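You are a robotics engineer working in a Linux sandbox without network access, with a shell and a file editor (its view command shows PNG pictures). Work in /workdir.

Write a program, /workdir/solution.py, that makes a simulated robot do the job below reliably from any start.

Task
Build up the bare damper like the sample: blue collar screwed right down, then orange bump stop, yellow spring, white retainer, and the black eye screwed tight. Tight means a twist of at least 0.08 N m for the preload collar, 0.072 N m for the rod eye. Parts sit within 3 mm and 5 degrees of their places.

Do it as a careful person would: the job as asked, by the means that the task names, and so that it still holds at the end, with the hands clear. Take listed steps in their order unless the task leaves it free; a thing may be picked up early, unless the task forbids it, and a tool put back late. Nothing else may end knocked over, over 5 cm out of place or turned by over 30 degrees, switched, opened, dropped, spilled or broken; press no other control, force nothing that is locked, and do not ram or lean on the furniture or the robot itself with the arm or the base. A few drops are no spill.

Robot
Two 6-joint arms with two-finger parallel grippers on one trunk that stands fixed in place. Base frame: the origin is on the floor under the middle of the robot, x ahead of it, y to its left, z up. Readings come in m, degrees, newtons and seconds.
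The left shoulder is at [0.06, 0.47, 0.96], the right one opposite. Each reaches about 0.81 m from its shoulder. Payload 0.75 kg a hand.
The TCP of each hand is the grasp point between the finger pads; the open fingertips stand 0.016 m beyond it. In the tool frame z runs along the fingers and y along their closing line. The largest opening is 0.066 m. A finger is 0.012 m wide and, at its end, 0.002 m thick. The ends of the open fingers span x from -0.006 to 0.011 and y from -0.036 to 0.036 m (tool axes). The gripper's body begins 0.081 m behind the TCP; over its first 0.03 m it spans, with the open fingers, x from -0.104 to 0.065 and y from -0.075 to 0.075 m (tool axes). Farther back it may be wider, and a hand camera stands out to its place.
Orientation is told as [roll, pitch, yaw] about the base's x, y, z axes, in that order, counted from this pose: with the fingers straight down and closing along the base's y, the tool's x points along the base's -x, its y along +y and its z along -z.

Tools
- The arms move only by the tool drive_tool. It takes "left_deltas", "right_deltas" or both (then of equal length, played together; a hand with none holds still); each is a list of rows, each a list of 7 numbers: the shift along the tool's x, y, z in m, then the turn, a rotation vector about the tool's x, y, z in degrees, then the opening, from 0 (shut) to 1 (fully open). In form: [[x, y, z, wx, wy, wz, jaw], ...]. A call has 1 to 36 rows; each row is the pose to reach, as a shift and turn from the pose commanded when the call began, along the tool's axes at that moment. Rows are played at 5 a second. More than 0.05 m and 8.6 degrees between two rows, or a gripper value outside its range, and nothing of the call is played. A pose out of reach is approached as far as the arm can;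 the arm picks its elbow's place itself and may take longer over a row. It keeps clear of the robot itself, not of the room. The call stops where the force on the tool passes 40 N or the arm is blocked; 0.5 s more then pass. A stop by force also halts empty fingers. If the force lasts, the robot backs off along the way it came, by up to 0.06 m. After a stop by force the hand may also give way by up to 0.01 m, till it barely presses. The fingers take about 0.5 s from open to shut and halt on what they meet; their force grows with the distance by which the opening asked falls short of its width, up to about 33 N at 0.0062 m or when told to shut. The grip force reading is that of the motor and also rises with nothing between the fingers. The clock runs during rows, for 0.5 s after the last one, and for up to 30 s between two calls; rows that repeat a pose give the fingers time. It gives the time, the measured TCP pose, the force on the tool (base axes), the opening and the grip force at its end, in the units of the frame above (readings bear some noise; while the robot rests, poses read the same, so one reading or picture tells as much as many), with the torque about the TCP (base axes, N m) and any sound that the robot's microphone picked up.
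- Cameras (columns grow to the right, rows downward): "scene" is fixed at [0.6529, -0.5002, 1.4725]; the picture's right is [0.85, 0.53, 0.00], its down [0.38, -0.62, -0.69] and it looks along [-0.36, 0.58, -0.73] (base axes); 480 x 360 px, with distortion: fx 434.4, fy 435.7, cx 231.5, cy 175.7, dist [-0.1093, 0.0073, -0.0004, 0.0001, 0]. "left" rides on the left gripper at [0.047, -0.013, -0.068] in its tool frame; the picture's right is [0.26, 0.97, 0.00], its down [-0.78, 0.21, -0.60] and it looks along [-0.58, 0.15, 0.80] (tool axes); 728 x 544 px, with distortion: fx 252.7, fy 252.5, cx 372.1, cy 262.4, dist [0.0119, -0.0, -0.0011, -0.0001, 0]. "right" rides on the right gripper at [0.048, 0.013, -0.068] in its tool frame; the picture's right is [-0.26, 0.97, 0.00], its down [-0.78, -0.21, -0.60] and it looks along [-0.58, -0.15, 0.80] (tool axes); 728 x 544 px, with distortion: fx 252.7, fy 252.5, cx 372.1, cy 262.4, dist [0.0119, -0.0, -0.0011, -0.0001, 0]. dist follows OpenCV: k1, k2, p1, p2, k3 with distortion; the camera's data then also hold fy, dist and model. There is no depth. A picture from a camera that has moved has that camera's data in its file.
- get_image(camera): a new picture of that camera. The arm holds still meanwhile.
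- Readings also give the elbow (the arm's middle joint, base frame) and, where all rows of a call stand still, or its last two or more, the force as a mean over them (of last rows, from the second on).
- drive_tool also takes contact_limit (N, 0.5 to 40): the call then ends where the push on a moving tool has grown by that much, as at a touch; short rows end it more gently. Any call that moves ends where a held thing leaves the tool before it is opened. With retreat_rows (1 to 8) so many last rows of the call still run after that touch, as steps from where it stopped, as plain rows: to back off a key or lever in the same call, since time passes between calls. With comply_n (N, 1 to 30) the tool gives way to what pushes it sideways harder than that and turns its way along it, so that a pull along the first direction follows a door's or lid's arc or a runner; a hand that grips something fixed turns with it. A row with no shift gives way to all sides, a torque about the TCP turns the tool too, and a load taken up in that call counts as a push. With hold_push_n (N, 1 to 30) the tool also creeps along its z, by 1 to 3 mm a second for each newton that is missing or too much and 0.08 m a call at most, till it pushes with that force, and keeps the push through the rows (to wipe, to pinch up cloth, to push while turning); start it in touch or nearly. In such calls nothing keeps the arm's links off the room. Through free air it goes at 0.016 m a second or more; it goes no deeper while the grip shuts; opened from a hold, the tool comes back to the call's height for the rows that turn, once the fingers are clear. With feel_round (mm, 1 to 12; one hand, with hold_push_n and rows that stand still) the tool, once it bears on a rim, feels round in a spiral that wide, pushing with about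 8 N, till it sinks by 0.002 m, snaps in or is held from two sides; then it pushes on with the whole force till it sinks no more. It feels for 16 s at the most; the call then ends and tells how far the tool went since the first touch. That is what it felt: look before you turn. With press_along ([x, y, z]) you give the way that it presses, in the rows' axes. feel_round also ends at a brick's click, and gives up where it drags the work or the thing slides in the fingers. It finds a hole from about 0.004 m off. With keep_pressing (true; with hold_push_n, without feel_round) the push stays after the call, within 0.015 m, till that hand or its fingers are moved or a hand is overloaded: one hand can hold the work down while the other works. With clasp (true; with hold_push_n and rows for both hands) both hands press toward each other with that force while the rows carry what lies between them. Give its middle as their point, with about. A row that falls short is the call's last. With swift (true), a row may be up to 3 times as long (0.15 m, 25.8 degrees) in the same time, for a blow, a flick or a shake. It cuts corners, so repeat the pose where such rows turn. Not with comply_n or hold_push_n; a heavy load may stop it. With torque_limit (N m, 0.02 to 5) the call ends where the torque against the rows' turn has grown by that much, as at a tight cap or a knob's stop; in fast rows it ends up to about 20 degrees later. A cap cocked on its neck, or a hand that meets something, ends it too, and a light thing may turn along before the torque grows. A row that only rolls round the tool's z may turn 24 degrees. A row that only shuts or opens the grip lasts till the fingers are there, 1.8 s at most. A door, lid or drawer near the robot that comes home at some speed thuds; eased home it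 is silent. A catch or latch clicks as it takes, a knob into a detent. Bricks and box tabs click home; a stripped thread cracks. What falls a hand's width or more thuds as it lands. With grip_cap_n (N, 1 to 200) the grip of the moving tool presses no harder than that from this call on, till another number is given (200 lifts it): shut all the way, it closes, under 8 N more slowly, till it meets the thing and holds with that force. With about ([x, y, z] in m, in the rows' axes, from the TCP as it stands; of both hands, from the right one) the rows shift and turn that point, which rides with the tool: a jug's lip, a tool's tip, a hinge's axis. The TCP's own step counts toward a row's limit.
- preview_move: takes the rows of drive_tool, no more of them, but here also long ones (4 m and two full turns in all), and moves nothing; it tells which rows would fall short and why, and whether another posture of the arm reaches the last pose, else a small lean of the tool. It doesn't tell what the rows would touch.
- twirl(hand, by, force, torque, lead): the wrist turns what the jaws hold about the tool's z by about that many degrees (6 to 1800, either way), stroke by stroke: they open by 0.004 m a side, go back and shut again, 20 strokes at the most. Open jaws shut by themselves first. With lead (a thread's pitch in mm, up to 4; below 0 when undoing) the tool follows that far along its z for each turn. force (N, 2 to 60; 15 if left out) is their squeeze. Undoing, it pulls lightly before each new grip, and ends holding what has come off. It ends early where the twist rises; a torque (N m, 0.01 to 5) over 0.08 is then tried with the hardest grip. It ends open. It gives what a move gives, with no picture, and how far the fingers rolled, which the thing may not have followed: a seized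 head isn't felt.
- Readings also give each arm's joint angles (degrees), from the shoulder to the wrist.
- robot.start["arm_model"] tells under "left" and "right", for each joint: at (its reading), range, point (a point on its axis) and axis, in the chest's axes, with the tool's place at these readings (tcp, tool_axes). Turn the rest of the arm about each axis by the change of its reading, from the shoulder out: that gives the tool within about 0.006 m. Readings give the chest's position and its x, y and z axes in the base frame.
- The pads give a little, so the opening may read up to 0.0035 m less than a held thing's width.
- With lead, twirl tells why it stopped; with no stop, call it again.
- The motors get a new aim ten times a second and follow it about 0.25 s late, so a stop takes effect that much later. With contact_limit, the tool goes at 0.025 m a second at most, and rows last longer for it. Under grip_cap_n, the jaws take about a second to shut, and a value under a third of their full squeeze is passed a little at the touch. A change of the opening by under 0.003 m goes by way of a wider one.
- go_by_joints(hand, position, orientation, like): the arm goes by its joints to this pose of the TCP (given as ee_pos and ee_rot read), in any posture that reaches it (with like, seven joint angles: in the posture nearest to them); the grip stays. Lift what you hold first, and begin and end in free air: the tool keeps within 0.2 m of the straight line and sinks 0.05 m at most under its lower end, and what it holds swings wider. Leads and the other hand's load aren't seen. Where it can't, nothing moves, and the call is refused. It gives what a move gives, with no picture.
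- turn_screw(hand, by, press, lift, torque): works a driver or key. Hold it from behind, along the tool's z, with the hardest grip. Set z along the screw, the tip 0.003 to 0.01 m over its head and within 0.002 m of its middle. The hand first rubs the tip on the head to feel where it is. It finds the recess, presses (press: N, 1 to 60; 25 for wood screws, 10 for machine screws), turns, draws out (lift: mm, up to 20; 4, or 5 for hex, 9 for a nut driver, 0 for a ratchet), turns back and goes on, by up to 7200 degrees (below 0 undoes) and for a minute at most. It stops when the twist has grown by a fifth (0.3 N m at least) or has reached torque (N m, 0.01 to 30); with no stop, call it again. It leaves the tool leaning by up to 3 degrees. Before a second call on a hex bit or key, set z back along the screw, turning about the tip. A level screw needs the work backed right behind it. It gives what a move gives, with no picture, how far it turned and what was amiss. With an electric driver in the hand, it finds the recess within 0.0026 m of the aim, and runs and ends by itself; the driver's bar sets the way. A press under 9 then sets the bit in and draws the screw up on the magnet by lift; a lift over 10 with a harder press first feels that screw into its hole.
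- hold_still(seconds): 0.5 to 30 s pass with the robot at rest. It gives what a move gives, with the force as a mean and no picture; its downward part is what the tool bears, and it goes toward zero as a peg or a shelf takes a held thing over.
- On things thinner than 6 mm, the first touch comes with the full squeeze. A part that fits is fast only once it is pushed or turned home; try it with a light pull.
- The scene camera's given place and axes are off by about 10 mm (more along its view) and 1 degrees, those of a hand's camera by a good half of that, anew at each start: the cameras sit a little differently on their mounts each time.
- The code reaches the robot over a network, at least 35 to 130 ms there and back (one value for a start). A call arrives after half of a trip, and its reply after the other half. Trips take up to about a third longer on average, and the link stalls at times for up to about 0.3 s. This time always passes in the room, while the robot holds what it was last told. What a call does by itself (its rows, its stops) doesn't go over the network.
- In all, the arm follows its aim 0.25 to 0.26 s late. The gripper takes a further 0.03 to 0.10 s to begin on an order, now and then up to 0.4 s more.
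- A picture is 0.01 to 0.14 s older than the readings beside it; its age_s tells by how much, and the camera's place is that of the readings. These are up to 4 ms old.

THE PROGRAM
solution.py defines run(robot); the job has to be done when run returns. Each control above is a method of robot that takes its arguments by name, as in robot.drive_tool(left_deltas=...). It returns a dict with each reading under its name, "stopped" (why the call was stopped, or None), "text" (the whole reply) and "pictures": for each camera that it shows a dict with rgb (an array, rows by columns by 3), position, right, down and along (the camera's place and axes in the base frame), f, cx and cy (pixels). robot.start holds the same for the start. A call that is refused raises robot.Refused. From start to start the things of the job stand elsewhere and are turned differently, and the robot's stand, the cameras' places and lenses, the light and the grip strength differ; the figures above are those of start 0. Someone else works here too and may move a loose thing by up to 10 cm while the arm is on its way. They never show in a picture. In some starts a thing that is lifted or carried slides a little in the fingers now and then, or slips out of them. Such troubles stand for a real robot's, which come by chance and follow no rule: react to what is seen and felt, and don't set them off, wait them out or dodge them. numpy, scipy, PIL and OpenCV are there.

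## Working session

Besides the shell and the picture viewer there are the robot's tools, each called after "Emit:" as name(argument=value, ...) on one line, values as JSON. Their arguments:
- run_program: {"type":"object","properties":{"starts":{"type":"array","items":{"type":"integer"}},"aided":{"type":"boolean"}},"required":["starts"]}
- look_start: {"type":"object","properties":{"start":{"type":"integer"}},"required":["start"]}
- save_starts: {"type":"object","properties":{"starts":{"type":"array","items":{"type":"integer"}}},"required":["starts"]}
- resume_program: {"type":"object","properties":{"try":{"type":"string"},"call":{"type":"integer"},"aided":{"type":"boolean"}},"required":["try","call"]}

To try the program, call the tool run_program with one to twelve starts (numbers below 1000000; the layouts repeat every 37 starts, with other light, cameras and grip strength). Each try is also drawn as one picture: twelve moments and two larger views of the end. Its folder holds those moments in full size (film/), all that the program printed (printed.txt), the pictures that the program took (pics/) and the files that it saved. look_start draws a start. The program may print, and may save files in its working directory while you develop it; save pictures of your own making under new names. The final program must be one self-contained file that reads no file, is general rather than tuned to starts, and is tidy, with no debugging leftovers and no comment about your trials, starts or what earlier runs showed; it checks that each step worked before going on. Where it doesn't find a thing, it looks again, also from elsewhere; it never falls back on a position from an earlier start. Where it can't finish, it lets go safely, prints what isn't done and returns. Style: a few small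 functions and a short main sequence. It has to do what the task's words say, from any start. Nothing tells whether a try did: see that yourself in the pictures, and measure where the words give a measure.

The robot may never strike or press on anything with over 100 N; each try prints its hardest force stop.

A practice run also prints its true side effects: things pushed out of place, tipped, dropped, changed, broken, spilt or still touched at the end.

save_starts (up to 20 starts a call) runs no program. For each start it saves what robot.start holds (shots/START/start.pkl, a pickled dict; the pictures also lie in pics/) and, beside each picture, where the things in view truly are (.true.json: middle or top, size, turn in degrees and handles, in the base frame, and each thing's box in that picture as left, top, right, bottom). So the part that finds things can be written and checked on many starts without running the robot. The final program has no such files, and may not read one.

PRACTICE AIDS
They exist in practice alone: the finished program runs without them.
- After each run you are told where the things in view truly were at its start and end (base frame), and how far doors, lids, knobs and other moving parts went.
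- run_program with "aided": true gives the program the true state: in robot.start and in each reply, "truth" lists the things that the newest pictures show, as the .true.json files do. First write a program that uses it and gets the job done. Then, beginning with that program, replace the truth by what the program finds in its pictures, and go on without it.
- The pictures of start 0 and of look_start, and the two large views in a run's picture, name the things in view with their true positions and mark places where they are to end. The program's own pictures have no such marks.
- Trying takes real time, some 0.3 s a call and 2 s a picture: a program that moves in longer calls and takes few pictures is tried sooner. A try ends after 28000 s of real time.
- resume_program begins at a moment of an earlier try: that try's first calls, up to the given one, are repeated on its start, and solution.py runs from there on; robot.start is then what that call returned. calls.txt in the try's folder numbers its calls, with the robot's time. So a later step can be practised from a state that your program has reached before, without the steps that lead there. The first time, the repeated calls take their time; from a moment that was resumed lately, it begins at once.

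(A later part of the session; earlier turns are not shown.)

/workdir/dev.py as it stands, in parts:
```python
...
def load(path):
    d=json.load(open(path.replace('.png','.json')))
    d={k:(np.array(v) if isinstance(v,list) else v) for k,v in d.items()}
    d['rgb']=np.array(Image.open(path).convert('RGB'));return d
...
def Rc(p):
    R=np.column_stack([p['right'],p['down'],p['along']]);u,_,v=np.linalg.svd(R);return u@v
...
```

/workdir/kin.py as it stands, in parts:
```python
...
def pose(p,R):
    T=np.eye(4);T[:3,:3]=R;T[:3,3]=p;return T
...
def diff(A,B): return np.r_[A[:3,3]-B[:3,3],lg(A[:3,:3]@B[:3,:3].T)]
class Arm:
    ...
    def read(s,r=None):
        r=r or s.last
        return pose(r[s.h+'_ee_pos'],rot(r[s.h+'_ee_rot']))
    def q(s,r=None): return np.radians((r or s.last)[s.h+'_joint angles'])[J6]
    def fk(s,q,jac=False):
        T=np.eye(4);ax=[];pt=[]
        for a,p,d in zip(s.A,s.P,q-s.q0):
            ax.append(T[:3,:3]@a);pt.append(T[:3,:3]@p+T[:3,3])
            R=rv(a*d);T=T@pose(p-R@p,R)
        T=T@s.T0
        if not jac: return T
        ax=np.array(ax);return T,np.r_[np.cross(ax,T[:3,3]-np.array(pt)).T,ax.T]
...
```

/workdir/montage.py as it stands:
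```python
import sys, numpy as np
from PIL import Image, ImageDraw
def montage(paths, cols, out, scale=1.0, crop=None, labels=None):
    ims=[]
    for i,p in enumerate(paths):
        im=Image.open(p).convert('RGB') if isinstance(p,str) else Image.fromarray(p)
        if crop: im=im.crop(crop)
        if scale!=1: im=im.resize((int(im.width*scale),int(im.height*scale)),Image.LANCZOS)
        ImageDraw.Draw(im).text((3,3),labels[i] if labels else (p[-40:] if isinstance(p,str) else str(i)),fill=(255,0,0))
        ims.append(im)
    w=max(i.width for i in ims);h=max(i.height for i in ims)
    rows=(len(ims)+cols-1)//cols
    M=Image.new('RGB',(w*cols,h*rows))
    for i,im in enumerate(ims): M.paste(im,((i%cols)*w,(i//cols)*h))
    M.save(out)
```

```bash
cd /workdir; cat ba.py; cat fitstand.py; cat solution.py; ls runs; ls runs/006_start0 | head -30
```

```text
from dev import *
from scipy.optimize import least_squares
from scipy.ndimage import map_coordinates, gaussian_filter1d
def rv(w): return Rot.from_rotvec(w).as_matrix()
P0=dict(a1=.026,b1=.035,h1=.006,a2=.015,b2=.02,h2=.024,r3=.0125,h3=.033,r4=.0102,h4=.048,r5=.010,h5=.082,r6=.0026,h6=.125,sx=.019,sy=.028,rs=.004,hs=.007)
def prims(P):
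    return [('box',P['a1'],P['b1'],0,P['h1']),('box',P['a2'],P['b2'],P['h1'],P['h2']),('cyl',P['r3'],0,P['h2'],P['h3']),('cyl',P['r4'],0,P['h3'],P['h4']),('cyl',P['r5'],0,P['h4'],P['h5']),('cyl',P['r6'],0,P['h5'],P['h6'])]
def hidden(X,c,pr):
    s=np.linspace(0.004,1,300)[:,None,None]**2
    Y=X+(c-X)*s;h=np.zeros(len(X),bool);e=2e-4
    for k,a,b,z0,z1 in pr:
        inn=(np.abs(Y[...,0])<a-e)&(np.abs(Y[...,1])<b-e) if k=='box' else np.hypot(Y[...,0],Y[...,1])<a-e
        h|=(inn&(Y[...,2]>z0-e)&(Y[...,2]<z1-e)).any(0)
    return h
def curves(P,c):
    out=[]
    def line(A,B,n,tag):
        A=np.array(A,float);B=np.array(B,float);s=(np.arange(n)+1)/(n+1)
        out.append((A+(B-A)*s[:,None],np.tile((B-A)/np.linalg.norm(B-A),(n,1)),tag))
    def arc(r,z,a0,a1,n,tag,x=0,y=0):
        a=a0+(a1-a0)*(np.arange(n)+.5)/n
        out.append((np.c_[x+r*np.cos(a),y+r*np.sin(a),z+0*a],np.c_[-np.sin(a),np.cos(a),0*a],tag))
    for k,(a,b,z0,z1) in enumerate([(P['a1'],P['b1'],0,P['h1']),(P['a2'],P['b2'],P['h1'],P['h2'])]):
        C=[(a,b),(-a,b),(-a,-b),(a,-b)]
        for i in range(4):
            A,B=C[i],C[(i+1)%4]
            nrm=np.array([(0,1),(-1,0),(0,-1),(1,0)]);fr=lambda j:(c[:2]-C[j%4])@nrm[j%4]>0
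            if k==0:
                z=z0 if fr(i) else z1;line((*A,z),(*B,z),16,f'b0s{i}');line((*A,z0),(*A,z1),2,f'b0v{i}' if fr(i)!=fr(i-1) else 'skip')
            else:
                line((*A,z1),(*B,z1),10,f'b1hi{i}' if not fr(i) else 'skip')
    az=np.arctan2(c[1],c[0]);d=np.hypot(c[0],c[1])
    for r,z0,z1,n,tag in [(P['r3'],P['h2'],P['h3'],3,'cap'),(P['r4'],P['h3'],P['h4'],5,'thr'),(P['r5'],P['h4'],P['h5']-.002,12,'body'),(P['r6'],P['h5']+.003,P['h6']-.012,12,'rod')]:
        h=np.arccos(r/d)
        for s in (-1,1):
            x,y=r*np.cos(az+s*h),r*np.sin(az+s*h);line((x,y,z0),(x,y,z1),n,tag)
    arc(P['r3'],P['h2'],az-1.2,az+1.2,8,'caplo')
    arc(P['r4'],P['h3'],az-1.2,az+1.2,8,'thrlo')
    arc(P['r4'],P['h4'],az-1.2,az+1.2,8,'thrhi')
    arc(P['r5']-.0005,P['h5']-.0005,az+np.pi-1.2,az+np.pi+1.2,10,'bodyhi')
    arc(P['r6']-.0004,P['h6'],az+np.pi-.6,az+np.pi+.6,3,'tip')
    for sx in(-1,1):
        for sy in(-1,1): arc(P['rs'],P['hs'],0,2*np.pi,8,'screw',sx*P['sx'],sy*P['sy'])
    return np.vstack([o[0] for o in out]),np.vstack([o[1] for o in out]),np.array([o[2] for o in out for _ in o[0]])
def draw(p,R,t,P,box,sc=6,meas=None):
    X,T,tag=curves(P,t);v=~hidden(X,t,prims(P));uv=proj(p,X[v],R,t)
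    if box is None:
        lo=uv.min(0)-10;hi=uv.max(0)+10;box=(max(0,int(lo[0])),max(0,int(lo[1])),int(hi[0]),int(hi[1]))
    im=np.array(Image.fromarray(p['rgb']).crop(box).resize(((box[2]-box[0])*sc,(box[3]-box[1])*sc),Image.BICUBIC))
    for u in uv: cv2.circle(im,tuple(((u+.5-box[:2])*sc).astype(int)),2,(255,0,0),-1)
    if meas is not None:
        for u in meas: cv2.circle(im,tuple(((u+.5-box[:2])*sc).astype(int)),1,(0,255,0),-1)
    return im
def measure(p,R,t,P,rng):
    X,T,tag=curves(P,t);v=~hidden(X,t,prims(P))
    uv=proj(p,X,R,t);tn=proj(p,X+T*1e-4,R,t)-uv;tn/=np.linalg.norm(tn,axis=1)[:,None]+1e-12;n=np.c_[tn[:,1],-tn[:,0]]
    s=np.arange(-rng-1,rng+1.01,.25)
    Q=uv[:,None,None]+n[:,None,None]*s[None,:,None,None]+tn[:,None,None]*np.array([-1,0,1])[None,None,:,None]
    I=np.stack([map_coordinates(p['rgb'][...,k].astype(float),[Q[...,1],Q[...,0]],order=1,mode='nearest').mean(2) for k in range(3)],-1)
    G=np.linalg.norm(gaussian_filter1d(I,2.5,axis=1,order=1),axis=2)*4
    pk=(G[:,1:-1]>=G[:,:-2])&(G[:,1:-1]>G[:,2:]);sc=np.where(pk,G[:,1:-1]*np.exp(-.5*(s[1:-1]/rng)**2*2),0)
    k=sc.argmax(1)+1;i=np.arange(len(k));a,b,c=G[i,k-1],G[i,k],G[i,k+1]
    off=s[k]+.25*.5*(a-c)/np.minimum(a-2*b+c,-1e-9)
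    ok=v&(tag!='skip')&(sc.max(1)>10)&(uv[:,1]>3)&(np.abs(off)<rng)
    return ok,uv+n*off[:,None],n,np.minimum(b/40,1),tag
import sys;sys.path.insert(0,'/workdir')
from ba import *
from montage import *
run=sys.argv[1]
V,R,t,X,c=pickle.load(open(f'runs/{run}/sfm.pkl','rb'))
P=dict(P0,a1=.028,b1=.036,h2=.025,h3=.036,h4=.054,h5=.091,h6=.137,b2=.018,r3=.013,r4=.011,r5=.0104,r6=.0028,sx=.0206,sy=.029);P1=dict(P)
keys=list(P)
x=np.r_[-.012,.015,np.radians(46.4),.4786,-.0086,.7445]
def cam(x,i):
    Rs=rv(x[:3]);return Rs.T@R[i],Rs.T@(t[i]-x[3:6])
idx=[i for i in range(len(V)) if c[i]>70]
for it,rng in enumerate([6,4,3,4,3,2,2,1.5,1.5]):
    M={}
    for i in idx:
        ok,uv,n,w,tag=measure(V[i][0],*cam(x,i),P,rng)
        if it<3: ok&=np.char.startswith(tag,'b0')|(tag=='body')|(tag=='rod')
        ok&=~np.char.startswith(tag,'b1lo')
        if ok.sum()>30: M[i]=(ok,uv,n,w,tag)
    def res(y):
        Q=dict(zip(keys,y[6:])) if len(y)>6 else P
        o=[]
        for i,(ok,uv,n,w,tag) in M.items():
            Rr,tt=cam(y,i);Xs=curves(Q,tt)[0][ok]
            o.append((((proj(V[i][0],Xs,Rr,tt)-uv[ok])*n[ok]).sum(1))*w[ok])
        if len(y)>6: o.append((y[6:]-[P1[k] for k in keys])*200)
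        return np.concatenate(o)
    y=x if it<3 else np.r_[x,[P[k] for k in keys]]
    r=least_squares(res,y,loss='cauchy',f_scale=rng/5,x_scale=.001,max_nfev=8)
    x=r.x[:6]
    if it>=3: P=dict(zip(keys,r.x[6:]))
    print(it,np.median(np.abs(r.fun)),np.degrees(x[:3]),x[3:])
print({k:round(float(v)*1000,2) for k,v in P.items()})
pickle.dump((x,P),open(f'runs/{run}/stand.pkl','wb'))
montage([draw(V[i][0],*cam(x,i),P,None,4) for i in [30,33,34]],3,'view/m1.png')
import sys, pickle
sys.path.insert(0,'/workdir')
from kin import *
def run(robot):
    L=Arm(robot,'left');A=Arm(robot,'right')
    L.move(pose([0.3,0.3,1.05],rot([0,0,0])))
    L.move(pose([0.33,0.17,1.03],rot([0,-55,-90])))
    for yaw,j in [(90,1),(0,1),(0,.3),(45,.3),(-90+180+90,.3)]:
        A.move(pose([0.33,-0.08,0.95],rot([0,0,yaw])),jaw=j,hold=2);L.pic();L.log.append(('other',A.last))
    L.move(pose([0.3,0.3,1.05],rot([0,0,0])))
    A.move(pose([0.38,-0.08,0.96],rot([0,0,45])),jaw=1)
    T0=pose([0.425,-0.06,0.91],rot([0,-15,45]))
    A.move(T0)
    q0=A.ik(T0);A.log.clear()
    for j in range(6):
        q=q0.copy();q[j]-=np.radians(2);A.move(A.fk(q))
        for a in np.arange(0,25):
            q=q0.copy();q[j]+=np.radians(.5+a*(.04 if j<3 else .06));A.move(A.fk(q))
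    pickle.dump((robot.start,A.log,L.log),open('log.pkl','wb'))
002_start1
004_start0
005_start0
006_start0
006_start37
007_start0
calls.txt
film
film.png
log.pkl
pics
printed.txt
sfm.pkl
solution.py
stand.pkl
```

View /workdir/start0/pics/000_scene.png

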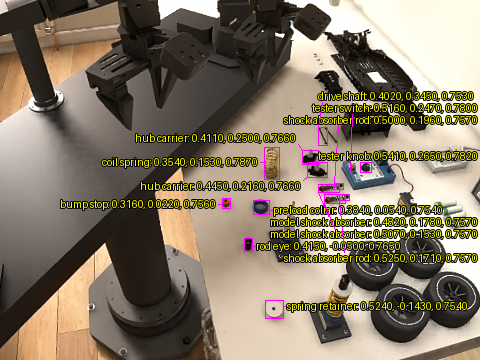

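```bash
cd /workdir; cat runs/006_start0/solution.py; ls runs/006_start0/pics | head -100 | tr '\n' ' '; python -c "
from montage import *
import glob
P=sorted(glob.glob('runs/006_start0/pics/*right.png'))
print(len(P))
montage(P[:36:3],3,'view/m1.png',0.8)
"
```

```text
import sys, pickle
sys.path.insert(0,'/workdir')
from kin import *
def run(robot):
    L=Arm(robot,'left');A=Arm(robot,'right')
    L.move(pose([0.3,0.3,1.05],rot([0,0,0])))
    rng=np.random.default_rng(0)
    D=np.array([.477,-.004])
    for arm,sg in [(A,1),(L,-1)]:
        arm.move(pose([0.38,-0.08*sg,0.98],rot([0,0,45*sg])))
        n=0
        while n<28:
            yaw=sg*(48+rng.uniform(-75,75));lean=rng.uniform(0,25);back=rng.uniform(0,0.09);z=rng.uniform(.915,.98)
            u=np.array([np.cos(np.radians(yaw)),np.sin(np.radians(yaw))])
            T=pose([*(D-back*u),z],rot([rng.uniform(-10,10),-lean,yaw]))
            q=arm.ik(T)
            if np.abs(diff(T,arm.fk(q))).max()>1e-4 or q[2]<np.radians(25): continue
            n+=1
            r=arm.move(T)
            if r['stopped']: print(r['text'])
            arm.pic()
        if sg==1:
            for p,r in [([.38,-.10,.93],[0,-45,45]),([.40,-.08,.88],[0,-45,45]),([.42,-.06,.85],[0,-45,45]),([.44,-.04,.85],[0,-45,45]),([.44,-.04,.85],[0,-60,45]),([.455,-.025,.87],[0,-45,45]),([.455,-.025,.87],[0,-30,45]),([.455,-.025,.87],[0,-15,45]),([.40,-.08,.95],[0,-15,45])]:
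                arm.move(pose(p,rot(r)));arm.pic()
        arm.move(pose([0.3,-0.3*sg,1.05],rot([0,0,0])))
        for j in [1,.75,.5,.25,0,1]:
            arm.move(pose([0.3,-0.3*sg,1.05],rot([0,0,0])),jaw=j,hold=3);arm.pic('jaw')
    pickle.dump((robot.start,A.log,L.log),open('log.pkl','wb'))
000_left.json 000_left.png 000_right.json 000_right.png 000_scene.json 000_scene.png 005_right.json 005_right.png 007_right.json 007_right.png 009_right.json 009_right.png 011_right.json 011_right.png 014_right.json 014_right.png 016_right.json 016_right.png 018_right.json 018_right.png 020_right.json 020_right.png 023_right.json 023_right.png 025_right.json 025_right.png 027_right.json 027_right.png 029_right.json 029_right.png 032_right.json 032_right.png 034_right.json 034_right.png 036_right.json 036_right.png 038_right.json 038_right.png 041_right.json 041_right.png 043_right.json 043_right.png 045_right.json 045_right.png 047_right.json 047_right.png 050_right.json 050_right.png 052_right.json 052_right.png 054_right.json 054_right.png 057_right.json 057_right.png 059_right.json 059_right.png 061_right.json 061_right.png 064_right.json 064_right.png 066_right.json 066_right.png 068_right.json 068_right.png 070_right.json 070_right.png 073_right.json 073_right.png 075_right.json 075_right.png 077_right.json 077_right.png 079_right.json 079_right.png 081_right.json 081_right.png 084_right.json 084_right.png 086_right.json 086_right.png 090_right.json 090_right.png 092_right.json 092_right.png 094_right.json 094_right.png 097_right.json 097_right.png 099_right.json 099_right.png 101_right.json 101_right.png 105_left.json 105_left.png 107_left.json 107_left.png 109_left.json 109_left.png 112_left.json 112_left.png 44
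```

View /workdir/view/m1.png

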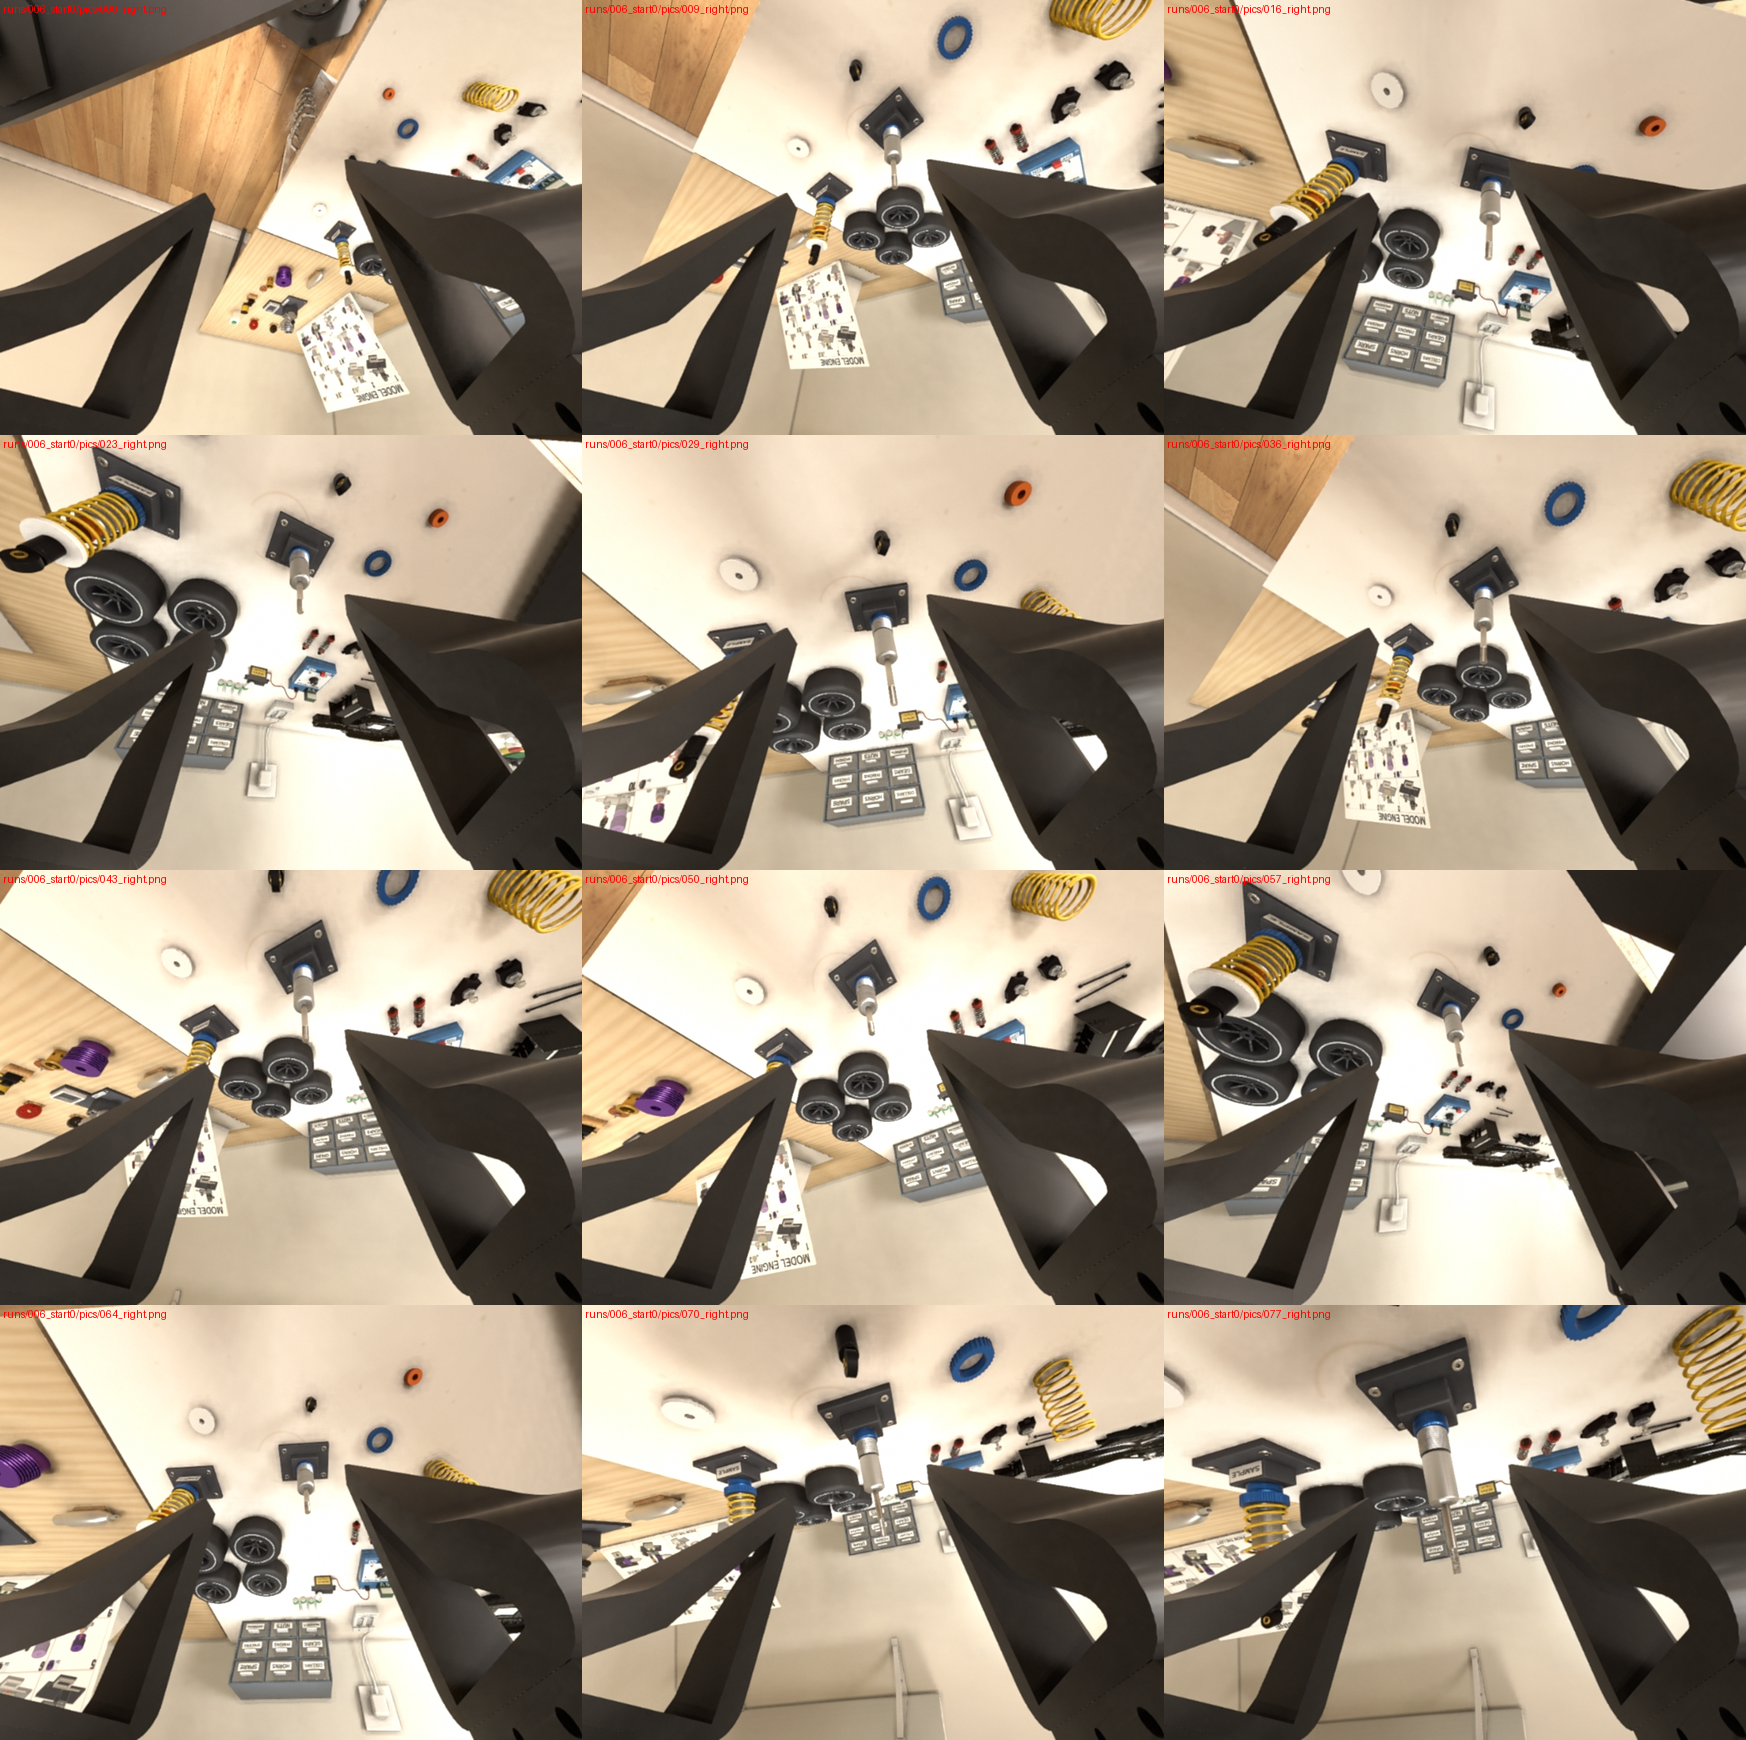

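```bash
cd /workdir; cat sfm.py; python -c "
from dev import *
from kin import *
s,AL,LL=pickle.load(open('runs/006_start0/log.pkl','rb'))
for h,L in (('right',AL),('left',LL)):
    A=Arm(None,h,s)
    E=[]
    for e in L:
        if e[0]=='move':
            r=e[2];E.append(diff(A.fk(A.q(r)),A.read(r)))
        else:
            p=e[2];C=np.linalg.inv(A.read(r))@pose(p['position'],Rc(p))
    print(np.abs(E).max(0),r[h+'_joint angles'],r[h+'_ee_pos'],r[h+'_ee_rot'],p['position'],p['right']);print(C)
print(r['text']); print(s['arm_model']['right'])
"
```

```text
from dev import *
from scipy.optimize import least_squares
from scipy.sparse import lil_matrix, coo_matrix, diags, eye
from scipy.sparse.linalg import spsolve
import sys
def rv(w): return Rot.from_rotvec(w).as_matrix()
def norm_pts(p,uv): return cv2.undistortPoints(np.array(uv,float).reshape(-1,1,2),K(p),np.array(p['dist'],float))[:,0]
def sfm(pics,hands,verbose=True,near=None):
    masks={}
    for h in set(hands):
        g=np.array([p['rgb'].mean(2) for p,k in zip(pics,hands) if k==h])
        masks[h]=cv2.erode((np.percentile(g,85,axis=0)>130).astype(np.uint8),np.ones((13,13)))
    sift=cv2.SIFT_create(1500,contrastThreshold=0.02,enable_precise_upscale=True)
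    F=[]
    for p,h in zip(pics,hands):
        k,d=sift.detectAndCompute(cv2.cvtColor(p['rgb'],cv2.COLOR_RGB2GRAY),masks[h])
        F.append((norm_pts(p,[x.pt for x in k]),d,np.array([x.size for x in k])))
    bf=cv2.BFMatcher();par={}
    def find(a):
        while par.setdefault(a,a)!=a:
            par[a]=par[par[a]];a=par[a]
        return a
    n=len(pics)
    for i in range(n):
        cs=np.array([pics[i]['along']@p['along'] for p in pics])
        for j in np.argsort(-cs)[1:13]:
            m=[a for a,b in bf.knnMatch(F[i][1],F[j][1],k=2) if a.distance<.7*b.distance]
            if len(m)<15: continue
            a=np.array([x.queryIdx for x in m]);b=np.array([x.trainIdx for x in m])
            E,inl=cv2.findEssentialMat(F[i][0][a],F[j][0][b],np.eye(3),cv2.RANSAC,.999,1/250)
            if inl is None or inl.sum()<12: continue
            for x,y in zip(a[inl[:,0]>0],b[inl[:,0]>0]): par[find((i,x))]=find((j,y))
    tr={}
    for a in list(par): tr.setdefault(find(a),[]).append(a)
    tr=[t for t in tr.values() if len(t)>=3 and len({a[0] for a in t})==len(t)]
    R=np.array([Rc(p) for p in pics]);t=np.array([p['position'] for p in pics]);R0=R.copy();t0=t.copy()
    X=[];ci=[];pi=[];ob=[];sz=[]
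    for T in tr:
        A=np.zeros((3,3));b=np.zeros(3);ds=[]
        for i,k in T:
            d=R[i]@np.r_[F[i][0][k],1];d/=np.linalg.norm(d);M=np.eye(3)-np.outer(d,d);A+=M;b+=M@t[i];ds.append(d)
        g=t[T[0][0]]+ds[0]*.5
        x=np.linalg.solve(A+np.eye(3)*2e-3,b+2e-3*g)
        if min((x-t[i])@R[i][:,2] for i,k in T)<.06: x=g
        if min((x-t[i])@R[i][:,2] for i,k in T)<.06: continue
        for i,k in T: ci.append(i);pi.append(len(X));ob.append(F[i][0][k]);sz.append(F[i][2][k])
        X.append(x)
    X=np.array(X);ci=np.array(ci);pi=np.array(pi);ob=np.array(ob);sz=np.array(sz)
    for it in range(45):
        Xc=np.einsum('ni,nij->nj',X[pi]-t[ci],R[ci]);z=np.maximum(Xc[:,2:],.02);u=Xc[:,:2]/z
        r=(u-ob)*252;e=np.linalg.norm(r,axis=1);s=max(.25,8*.8**it)*np.maximum(1,sz/4)
        w=1/np.sqrt(1+(e/s)**2)/s*(Xc[:,2]>.03)
        if it>25: w=w*(e<4*s)
        Jc=np.zeros((len(ci),2,3));Jc[:,0,0]=Jc[:,1,1]=1;Jc[:,:,2]=-u;Jc*=(252/z*w[:,None])[...,None]
        JX=np.einsum('nij,nkj->nik',Jc,R[ci]);Jw=np.cross(JX,(X[pi]-t[ci])[:,None])
        J=np.concatenate([Jw,-JX,JX],2)
        cols=np.concatenate([ci[:,None]*6+np.arange(6),6*n+pi[:,None]*3+np.arange(3)],1)
        rows=np.arange(len(ci)*2).reshape(-1,2)
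        Js=coo_matrix((J.ravel(),(np.repeat(rows.ravel(),9),np.repeat(cols[:,None],2,1).ravel())),shape=(2*len(ci),6*n+3*len(X))).tocsr()
        pw=np.r_[np.tile([1/.1]*3+[1/.02]*3,n),np.full(3*len(X),3.)]**2
        pr=np.r_[np.c_[Rot.from_matrix(R@R0.transpose(0,2,1)).as_rotvec(),t-t0].ravel(),np.zeros(3*len(X))]
        H=(Js.T@Js+diags(pw)).tocsc();g=Js.T@(r*w[:,None]).ravel()+pw*pr
        Hcc=H[:6*n,:6*n].toarray();Hcp=H[:6*n,6*n:];Hpp=H[6*n:,6*n:].tobsr((3,3));Hpp.data=np.linalg.inv(Hpp.data)
        S=Hcp@Hpp
        dc=-np.linalg.solve(Hcc-(S@Hcp.T).toarray(),g[:6*n]-S@g[6*n:]);dp=-Hpp@(g[6*n:]+Hcp.T@dc)
        dc=dc.reshape(n,6);R=Rot.from_rotvec(dc[:,:3]).as_matrix()@R;t=t+dc[:,3:];X=X+dp.reshape(-1,3)
    if verbose: print(len(X),'pts; median err',np.median(e),'inl',(e<1).mean(),'obs/cam',np.bincount(ci[e<1],minlength=n))
    return R,t,X,np.bincount(ci[e<1],minlength=n)
def views(log,h):
    out=[];last=None
    for l in log:
        if l[0]=='move': last=l
        elif l[1]!='jaw': out.append((l[2],h,last))
    return out
if __name__=='__main__':
    run=sys.argv[1]
    start,*logs=pickle.load(open(f'runs/{run}/log.pkl','rb'))
    V=[v for l,h in zip(logs,['right','left']) for v in views(l,h)]
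    R,t,X,c=sfm([v[0] for v in V],[v[1] for v in V])
    pickle.dump((V,R,t,X,c),open(f'runs/{run}/sfm.pkl','wb'))
    for v,Ri,ti in list(zip(V,R,t))[::3]:
        print(v[1],np.degrees(Rot.from_matrix(Ri@Rc(v[0]).T).as_rotvec()).round(2),((ti-v[0]['position'])*1000).round(1))
[0.0008 0.0009 0.0007 0.0018 0.0019 0.0019] [37.9, 9.5, 0.0, 69.8, -1.6, 115.4, 37.3] [0.3412, -0.2572, 1.1083] [-10.3, 10.6, -0.9] [ 0.3065 -0.2314  1.1798] [ 0.2343  0.9476 -0.2176]
[[-0.2556 -0.7767 -0.5757  0.0477]
 [ 0.9668 -0.2049 -0.1528  0.0134]
 [ 0.0007 -0.5957  0.8032 -0.0673]
 [ 0.      0.      0.      1.    ]]
[0.0007 0.0009 0.0008 0.0018 0.0025 0.002 ] [35.2, -12.0, 0.0, 105.6, 0.3, 86.8, 35.0] [0.2996, 0.2996, 1.0473] [-0.1, 0.5, -0.1] [0.2516 0.2871 1.1151] [-0.2542  0.9672  0.0002]
[[ 0.2558 -0.7759 -0.5767  0.0486]
 [ 0.9667  0.2055  0.1523 -0.0127]
 [ 0.0004 -0.5965  0.8026 -0.0674]
 [ 0.      0.      0.      1.    ]]
time: 145.1
left_ee_pos: [0.2996, 0.2996, 1.0473]
left_ee_rot: [-0.1, 0.5, -0.1]
left_ft_force: [6.7, -3.9, 2.8]
left_mean force: [6.1, -3.99, 2.06]
left_moment: [0.07, 0.22, 0.0]
left_grip_width: 0.0661
left_gripper_force: 0.1
left_joint angles: [35.2, -12.0, 0.0, 105.6, 0.3, 86.8, 35.0]
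left_elbow: [0.0573, 0.4714, 1.2647]
right_ee_pos: [0.3397, -0.2584, 1.1123]
right_ee_rot: [-9.9, 10.0, -0.7]
right_ft_force: [0.9, -0.6, -0.4]
right_mean force: [0.7, 0.65, 0.15]
right_moment: [0.02, 0.01, 0.0]
right_grip_width: 0.0659
right_gripper_force: 0.1
right_joint angles: [38.0, 8.8, 0.0, 69.9, -1.7, 115.3, 37.3]
right_elbow: [0.1444, -0.4071, 1.2483]
left joints allow a turn about the tool's z of: [210.0, -140.0]
chest position: [-0.0002, 0.0003, 0.9599]
chest axes: [[1.0, 0.0, 0.0], [0.0, 1.0, 0.0], [0.0, 0.0, 1.0]]
{'at': [59.68, 9.33, 0.0, 74.08, 0.04, 97.32, 59.56], 'range': [[-175.0, 175.0], [-104.0, 70.0], [0.0, 0.0], [2.0, 178.0], [-175.0, 175.0], [-105.0, 126.0], [-175.0, 175.0]], 'point': [[0.06, -0.47, -0.0481], [0.06, -0.47, 0.0], [0.06, -0.47, 0.0], [0.1142, -0.3773, 0.2864], [0.2145, -0.2058, 0.3093], [0.2647, -0.12, 0.3208], [0.2639, -0.1211, 0.216]], 'axis': [[0.0, 0.0, 1.0], [-0.8632, 0.5048, 0.0], [0.0, 0.0, 0.0], [-0.8632, 0.5048, 0.0], [0.5015, 0.8575, 0.1147], [-0.8633, 0.5047, 0.0007], [-0.0071, -0.0107, -0.9999]], 'slides': [False, False, False, False, False, False, False], 'tcp': [0.2633, -0.1222, 0.1211], 'tool_axes': [[-1.0, -0.0014, 0.0063], [-0.0015, 0.9999, -0.0107], [-0.0063, -0.0107, -0.9999]]}
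```

```bash
cd /workdir; mkdir -p src; cat > src/10_geometry.py <<'EOF'
"""Builds up the bare damper: collar, bump stop, spring, retainer and rod eye."""
import itertools

import cv2
import numpy as np
from scipy import ndimage
from scipy.optimize import least_squares, minimize
from scipy.spatial.transform import Rotation

TABLE = 0.75
OPENING = 0.066
UP = np.array([0.0, 0.0, 1.0])
deg = np.radians


class Failed(Exception):
    """A step that could not be done."""


# ---------------------------------------------------------------- geometry

def turn(vector):
    return Rotation.from_rotvec(vector).as_matrix()


def pose(position=(0, 0, 0), rotation=np.eye(3)):
    T = np.tile(np.eye(4), np.shape(rotation)[:-2] + (1, 1))
    T[..., :3, :3], T[..., :3, 3] = rotation, position
    return T


def step(six):
    """The pose for a shift and a rotation vector."""
    return pose(six[:3], turn(six[3:]))


def gap(A, B):
    """Shift and rotation vector that lead from pose B to pose A."""
    return np.r_[A[:3, 3] - B[:3, 3], Rotation.from_matrix(A[:3, :3] @ B[:3, :3].T).as_rotvec()]


def carry(T, points):
    return np.asarray(points) @ T[:3, :3].T + T[:3, 3]


def attitude(roll, pitch, yaw):
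    """Tool axes for angles in degrees, counted as the robot counts them."""
    return Rotation.from_euler("xyz", [roll, pitch, yaw], degrees=True).as_matrix() * [-1, 1, -1]


def unit(v):
    return v / np.linalg.norm(v, axis=-1, keepdims=True)


inv, norm = np.linalg.inv, np.linalg.norm
EOF
cat > t_epi.py <<'EOF'
exec(open('src/10_geometry.py').read())
import pickle,sys,time
np.set_printoptions(precision=3,suppress=True,linewidth=200)
JOINTS=[0,1,3,4,5,6]
class Arm:
    def __init__(self,start,name):
        m=start['arm_model'][name];chest=pose(start['chest position'],np.array(start['chest axes']).T)
        self.name=name;self.zero=deg(m['at'])[JOINTS];self.points=carry(chest,m['point'])[JOINTS];self.axes=unit(np.array(m['axis'])[JOINTS])@chest[:3,:3].T
        self.home=chest@pose(m['tcp'],Rotation.from_matrix(np.array(m['tool_axes']).T).as_matrix())
        self.errors=np.zeros(12)
    def fk(self,q):
        T=np.eye(4)
        for i in range(6):
            R=turn(np.multiply.outer(q[...,i]-self.zero[i],self.axes[i]));T=T@pose(self.points[i]-R@self.points[i],R)
        return T@self.home
class View:
    def __init__(self,arm,r,p):
        self.arm=arm;self.q=deg(r[arm.name+'_joint angles'])[JOINTS];self.rgb=p['rgb']
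        C=pose(p['position'],Rotation.from_matrix(np.array([p['right'],p['down'],p['along']]).T).as_matrix())
        self.mount=inv(arm.fk(self.q))@C
        self.K=np.array([[p['f'],0,p['cx']],[0,p['fy'],p['cy']],[0,0,1]]);self.dist=np.array(p['dist'],float)
    def rays(self,uv):
        n=cv2.undistortPoints(np.reshape(uv,(-1,1,2)).astype(float),self.K,self.dist)[:,0];return unit(np.c_[n,np.ones(len(n))])
def cams(views,x,arms):
    C=np.empty((len(views),4,4))
    for a,e in zip(arms,x.reshape(-1,12)):
        k=[i for i,v in enumerate(views) if v.arm is a]
        if k: C[k]=a.fk(np.array([views[i].q for i in k])+e[:6])@np.array([views[i].mount for i in k])@step(e[6:])
    return C
def matches(views):
    sift=cv2.SIFT_create(800,contrastThreshold=.02,enable_precise_upscale=True);F=[]
    for v in views:
        g=cv2.cvtColor(v.rgb,cv2.COLOR_RGB2GRAY)
        k,d=sift.detectAndCompute(g,v.mask);F.append((np.array([x.pt for x in k]),d,np.array([x.size for x in k])))
    out=[]
    for i,j in itertools.combinations(range(len(views)),2):
        m=np.array([(a.queryIdx,a.trainIdx) for a,b in cv2.BFMatcher().knnMatch(F[i][1],F[j][1],k=2) if a.distance<.7*b.distance]).reshape(-1,2)
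        if len(m)<8: continue
        out.append(np.c_[np.full(len(m),i),np.full(len(m),j),views[i].rays(F[i][0][m[:,0]]),views[j].rays(F[j][0][m[:,1]]),np.maximum(1,(F[i][2][m[:,0]]+F[j][2][m[:,1]])/8)])
    return np.vstack(out)
def epi(C,M):
    A,B=C[M[:,0].astype(int)],C[M[:,1].astype(int)]
    a=np.einsum('nij,nj->ni',A[:,:3,:3],M[:,2:5]);b=np.einsum('nij,nj->ni',B[:,:3,:3],M[:,5:8]);t=A[:,:3,3]-B[:,:3,3]
    na,nb=np.cross(t,a),np.cross(t,b)
    return 250*(na*b).sum(1)/np.sqrt((na**2+nb**2).sum(1))/M[:,8]
PRIOR=np.tile(np.r_[deg([1.5,1,1,3,2,3]),[.005]*3,deg([.7]*3)],2)
def soften(r,s): return np.sign(r)*np.sqrt(np.log1p((r/s)**2))
if __name__=='__main__':
  for run in ['006_start0','006_start37']:
    start,*logs=pickle.load(open(f'runs/{run}/log.pkl','rb'))
    V,R,t,X,c=pickle.load(open(f'runs/{run}/sfm.pkl','rb'))
    arms=[Arm(start,'right'),Arm(start,'left')]
    views=[View(arms[h=='left'],l[2],p) for p,h,l in V]
    for a in arms:
        m=cv2.erode((np.percentile([v.rgb.mean(2) for v in views if v.arm is a],85,axis=0)>130).astype(np.uint8),np.ones((13,13)))
        for v in views:
            if v.arm is a: v.mask=m
    rng=np.random.default_rng(0)
    for n in [28,8,8,8,6,6,6]:
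        idx=list(rng.permutation(28)[:n])+list(37+rng.permutation(28)[:n]);vs=[views[i] for i in idx]
        t0=time.time();M=matches(vs);t1=time.time()
        if len(M)>8000: M=M[rng.permutation(len(M))[:8000]]
        x=np.zeros(24)
        for s in [8,3,1,.4,.25]:
            x=least_squares(lambda x:np.r_[soften(epi(cams(vs,x,arms),M),s),x/PRIOR],x,x_scale=PRIOR,max_nfev=10,ftol=1e-4).x
        e=epi(cams(vs,x,arms),M)
        print(n,len(M),'inl',(abs(e)<1).mean().round(2),'med',np.median(abs(e)).round(2),'t',round(t1-t0,1),round(time.time()-t1,1))
        for y in x.reshape(2,12): print('   ',np.degrees(y[:6]).round(2),(y[6:9]*1000).round(1),np.degrees(y[9:]).round(2))
EOF
python t_epi.py
```

```text
28 8000 inl 0.63 med 0.31 t 7.5 0.9
    [ 0.72  0.18  0.28 -1.91 -0.24  2.04] [11.3 -1.6 -0.5] [ 0.02 -0.38  0.38]
    [ 1.43  0.24  0.19 -4.28  0.08  1.07] [-1.2 -3.3 -1.6] [ 0.13 -0.23  0.96]
8 5678 inl 0.57 med 0.41 t 1.3 0.6
    [ 0.8   0.82 -0.4  -1.93 -0.26  1.82] [11.4  0.4  0.4] [ 0.09 -0.59  0.67]
    [ 1.24  0.52  0.   -4.3   0.08  0.02] [-1.6 -3.3 -1.5] [0.08 0.22 0.31]
8 5881 inl 0.59 med 0.37 t 1.2 0.6
    [ 0.65  0.26  0.34 -1.94 -0.26  2.72] [10.7 -0.7 -2. ] [ 0.06  0.1  -0.19]
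    [ 1.39  0.16  0.23 -4.21  0.03  0.7 ] [-1.3 -3.8 -1.3] [ 0.13 -0.08  0.7 ]
8 5229 inl 0.54 med 0.6 t 1.3 0.7
    [ 0.7   0.28  0.38 -1.96 -0.26  2.48] [10.2 -1.8 -0.2] [ 0.06 -0.08  0.04]
    [ 1.27  0.55 -0.01 -4.02  0.05  0.17] [-1.9 -3.6 -1.8] [0.01 0.12 0.3 ]
6 3660 inl 0.62 med 0.32 t 0.9 0.6
    [ 0.69 -0.09  0.68 -1.82 -0.47  2.5 ] [11.6 -1.7 -1. ] [0.09 0.01 0.04]
    [ 1.45  0.25  0.18 -4.29  0.36  0.28] [-2.4 -3.  -2.6] [0.1  0.24 0.35]
6 3285 inl 0.58 med 0.4 t 0.9 0.4
    [ 0.64  0.62 -0.05 -1.78 -0.35  2.47] [10.6 -1.4 -0.3] [-0.   -0.02 -0.03]
    [ 1.33  0.26  0.31 -4.28  0.02  0.28] [-1.4 -3.8 -0.5] [0.19 0.18 0.33]
6 3771 inl 0.65 med 0.26 t 1.0 0.5
    [ 0.75  0.5  -0.22 -1.87 -0.04  2.3 ] [11.9 -0.6 -1.7] [ 0.05 -0.01 -0.04]
    [ 1.21  0.27  0.06 -4.19  0.34  0.11] [-2.4 -4.3 -2.9] [-0.03  0.25  0.13]
28 8000 inl 0.66 med 0.49 t 8.2 0.7
    [ 0.84  0.43 -0.37 -1.77  0.02  1.85] [ 3.7 -2.4  5. ] [-0.63 -0.73  0.76]
    [ 1.31 -0.17  0.36 -4.38  0.27  0.97] [ -1.6   6.1 -15.9] [-0.33 -0.57  0.54]
8 7190 inl 0.67 med 0.39 t 1.5 1.0
    [ 0.24  0.34 -0.36 -1.54 -0.86  3.69] [  3.1 -10.5   9.5] [-0.56 -0.26 -0.23]
    [ 1.29  1.67 -0.45 -5.24 -0.56  1.97] [  2.9  11.2 -19.7] [-0.01 -1.7   1.99]
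8 8000 inl 0.76 med 0.31 t 1.6 0.8
    [ 1.01  0.67 -0.08 -1.88 -0.46  1.86] [ 4.4 -0.6  6.5] [-0.68 -0.49  0.41]
    [ 1.21 -0.6   1.31 -4.46 -0.44 -0.69] [ -3.9   4.3 -12.8] [-0.41  0.81 -1.23]
8 5926 inl 0.68 med 0.37 t 1.6 0.6
    [ 1.36  0.65 -1.39 -2.19  1.15  1.27] [ 3.6 -4.8  4.3] [-0.73 -1.55  1.47]
    [ 1.94 -1.23  1.52 -4.53 -0.32  0.11] [ -0.5   3.9 -14.1] [-0.34  0.11 -0.39]
6 3039 inl 0.64 med 0.39 t 1.1 0.6
    [ 1.34  1.24 -0.4  -2.08  0.14  2.44] [3.8 1.4 3. ] [-0.7  -0.43  0.25]
    [ 1.2  -1.38  2.08 -3.98 -0.99  1.14] [ -3.5   0.3 -15.2] [ 0.16 -0.25  0.23]
6 4157 inl 0.73 med 0.31 t 1.1 0.6
    [ 0.29  0.83 -0.52 -1.78  0.95  2.05] [ 0.3 -2.3  5.4] [-0.58  0.18  0.28]
    [ 1.84  0.65 -0.48 -3.77  0.05  1.4 ] [-2.7  8.1 -8.2] [-0.26 -0.62  0.35]
6 3330 inl 0.64 med 0.43 t 1.0 0.5
    [ 0.75  0.82 -0.87 -1.17  0.77  2.55] [ 5.8 -2.4 -0.7] [-1.3   0.27  0.33]
    [ 2.06  0.23 -0.83 -4.47  2.21  0.43] [ -1.    8.6 -15.6] [-0.43  0.03 -0.25]
```

```bash
cd /workdir; python -c "
from montage import *
montage(['runs/006_start0/pics/000_left.png','runs/006_start37/pics/000_left.png','runs/006_start0/pics/000_right.png','runs/006_start37/pics/000_right.png'],2,'view/m1.png',1)
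import json
for s in (0,37):
  for h in ('left','right'):
    d=json.load(open(f'runs/006_start{s}/pics/000_{h}.json'));print(s,h,{k:d[k] for k in ('f','fy','cx','cy','dist','position')})
"
```

```text
0 left {'f': 252.7, 'fy': 252.5, 'cx': 372.1, 'cy': 262.4, 'dist': [0.0119, -0.0, -0.0011, -0.0001, 0], 'position': [0.2801, 0.1196, 1.1068]}
0 right {'f': 252.7, 'fy': 252.5, 'cx': 372.1, 'cy': 262.4, 'dist': [0.0119, -0.0, -0.0011, -0.0001, 0], 'position': [0.2157, -0.1081, 1.1483]}
37 left {'f': 252.7, 'fy': 252.5, 'cx': 372.1, 'cy': 262.4, 'dist': [0.0119, -0.0, -0.0011, -0.0001, 0], 'position': [0.3215, 0.1836, 1.1068]}
37 right {'f': 252.7, 'fy': 252.5, 'cx': 372.1, 'cy': 262.4, 'dist': [0.0119, -0.0, -0.0011, -0.0001, 0], 'position': [0.2878, -0.1009, 1.1054]}
```

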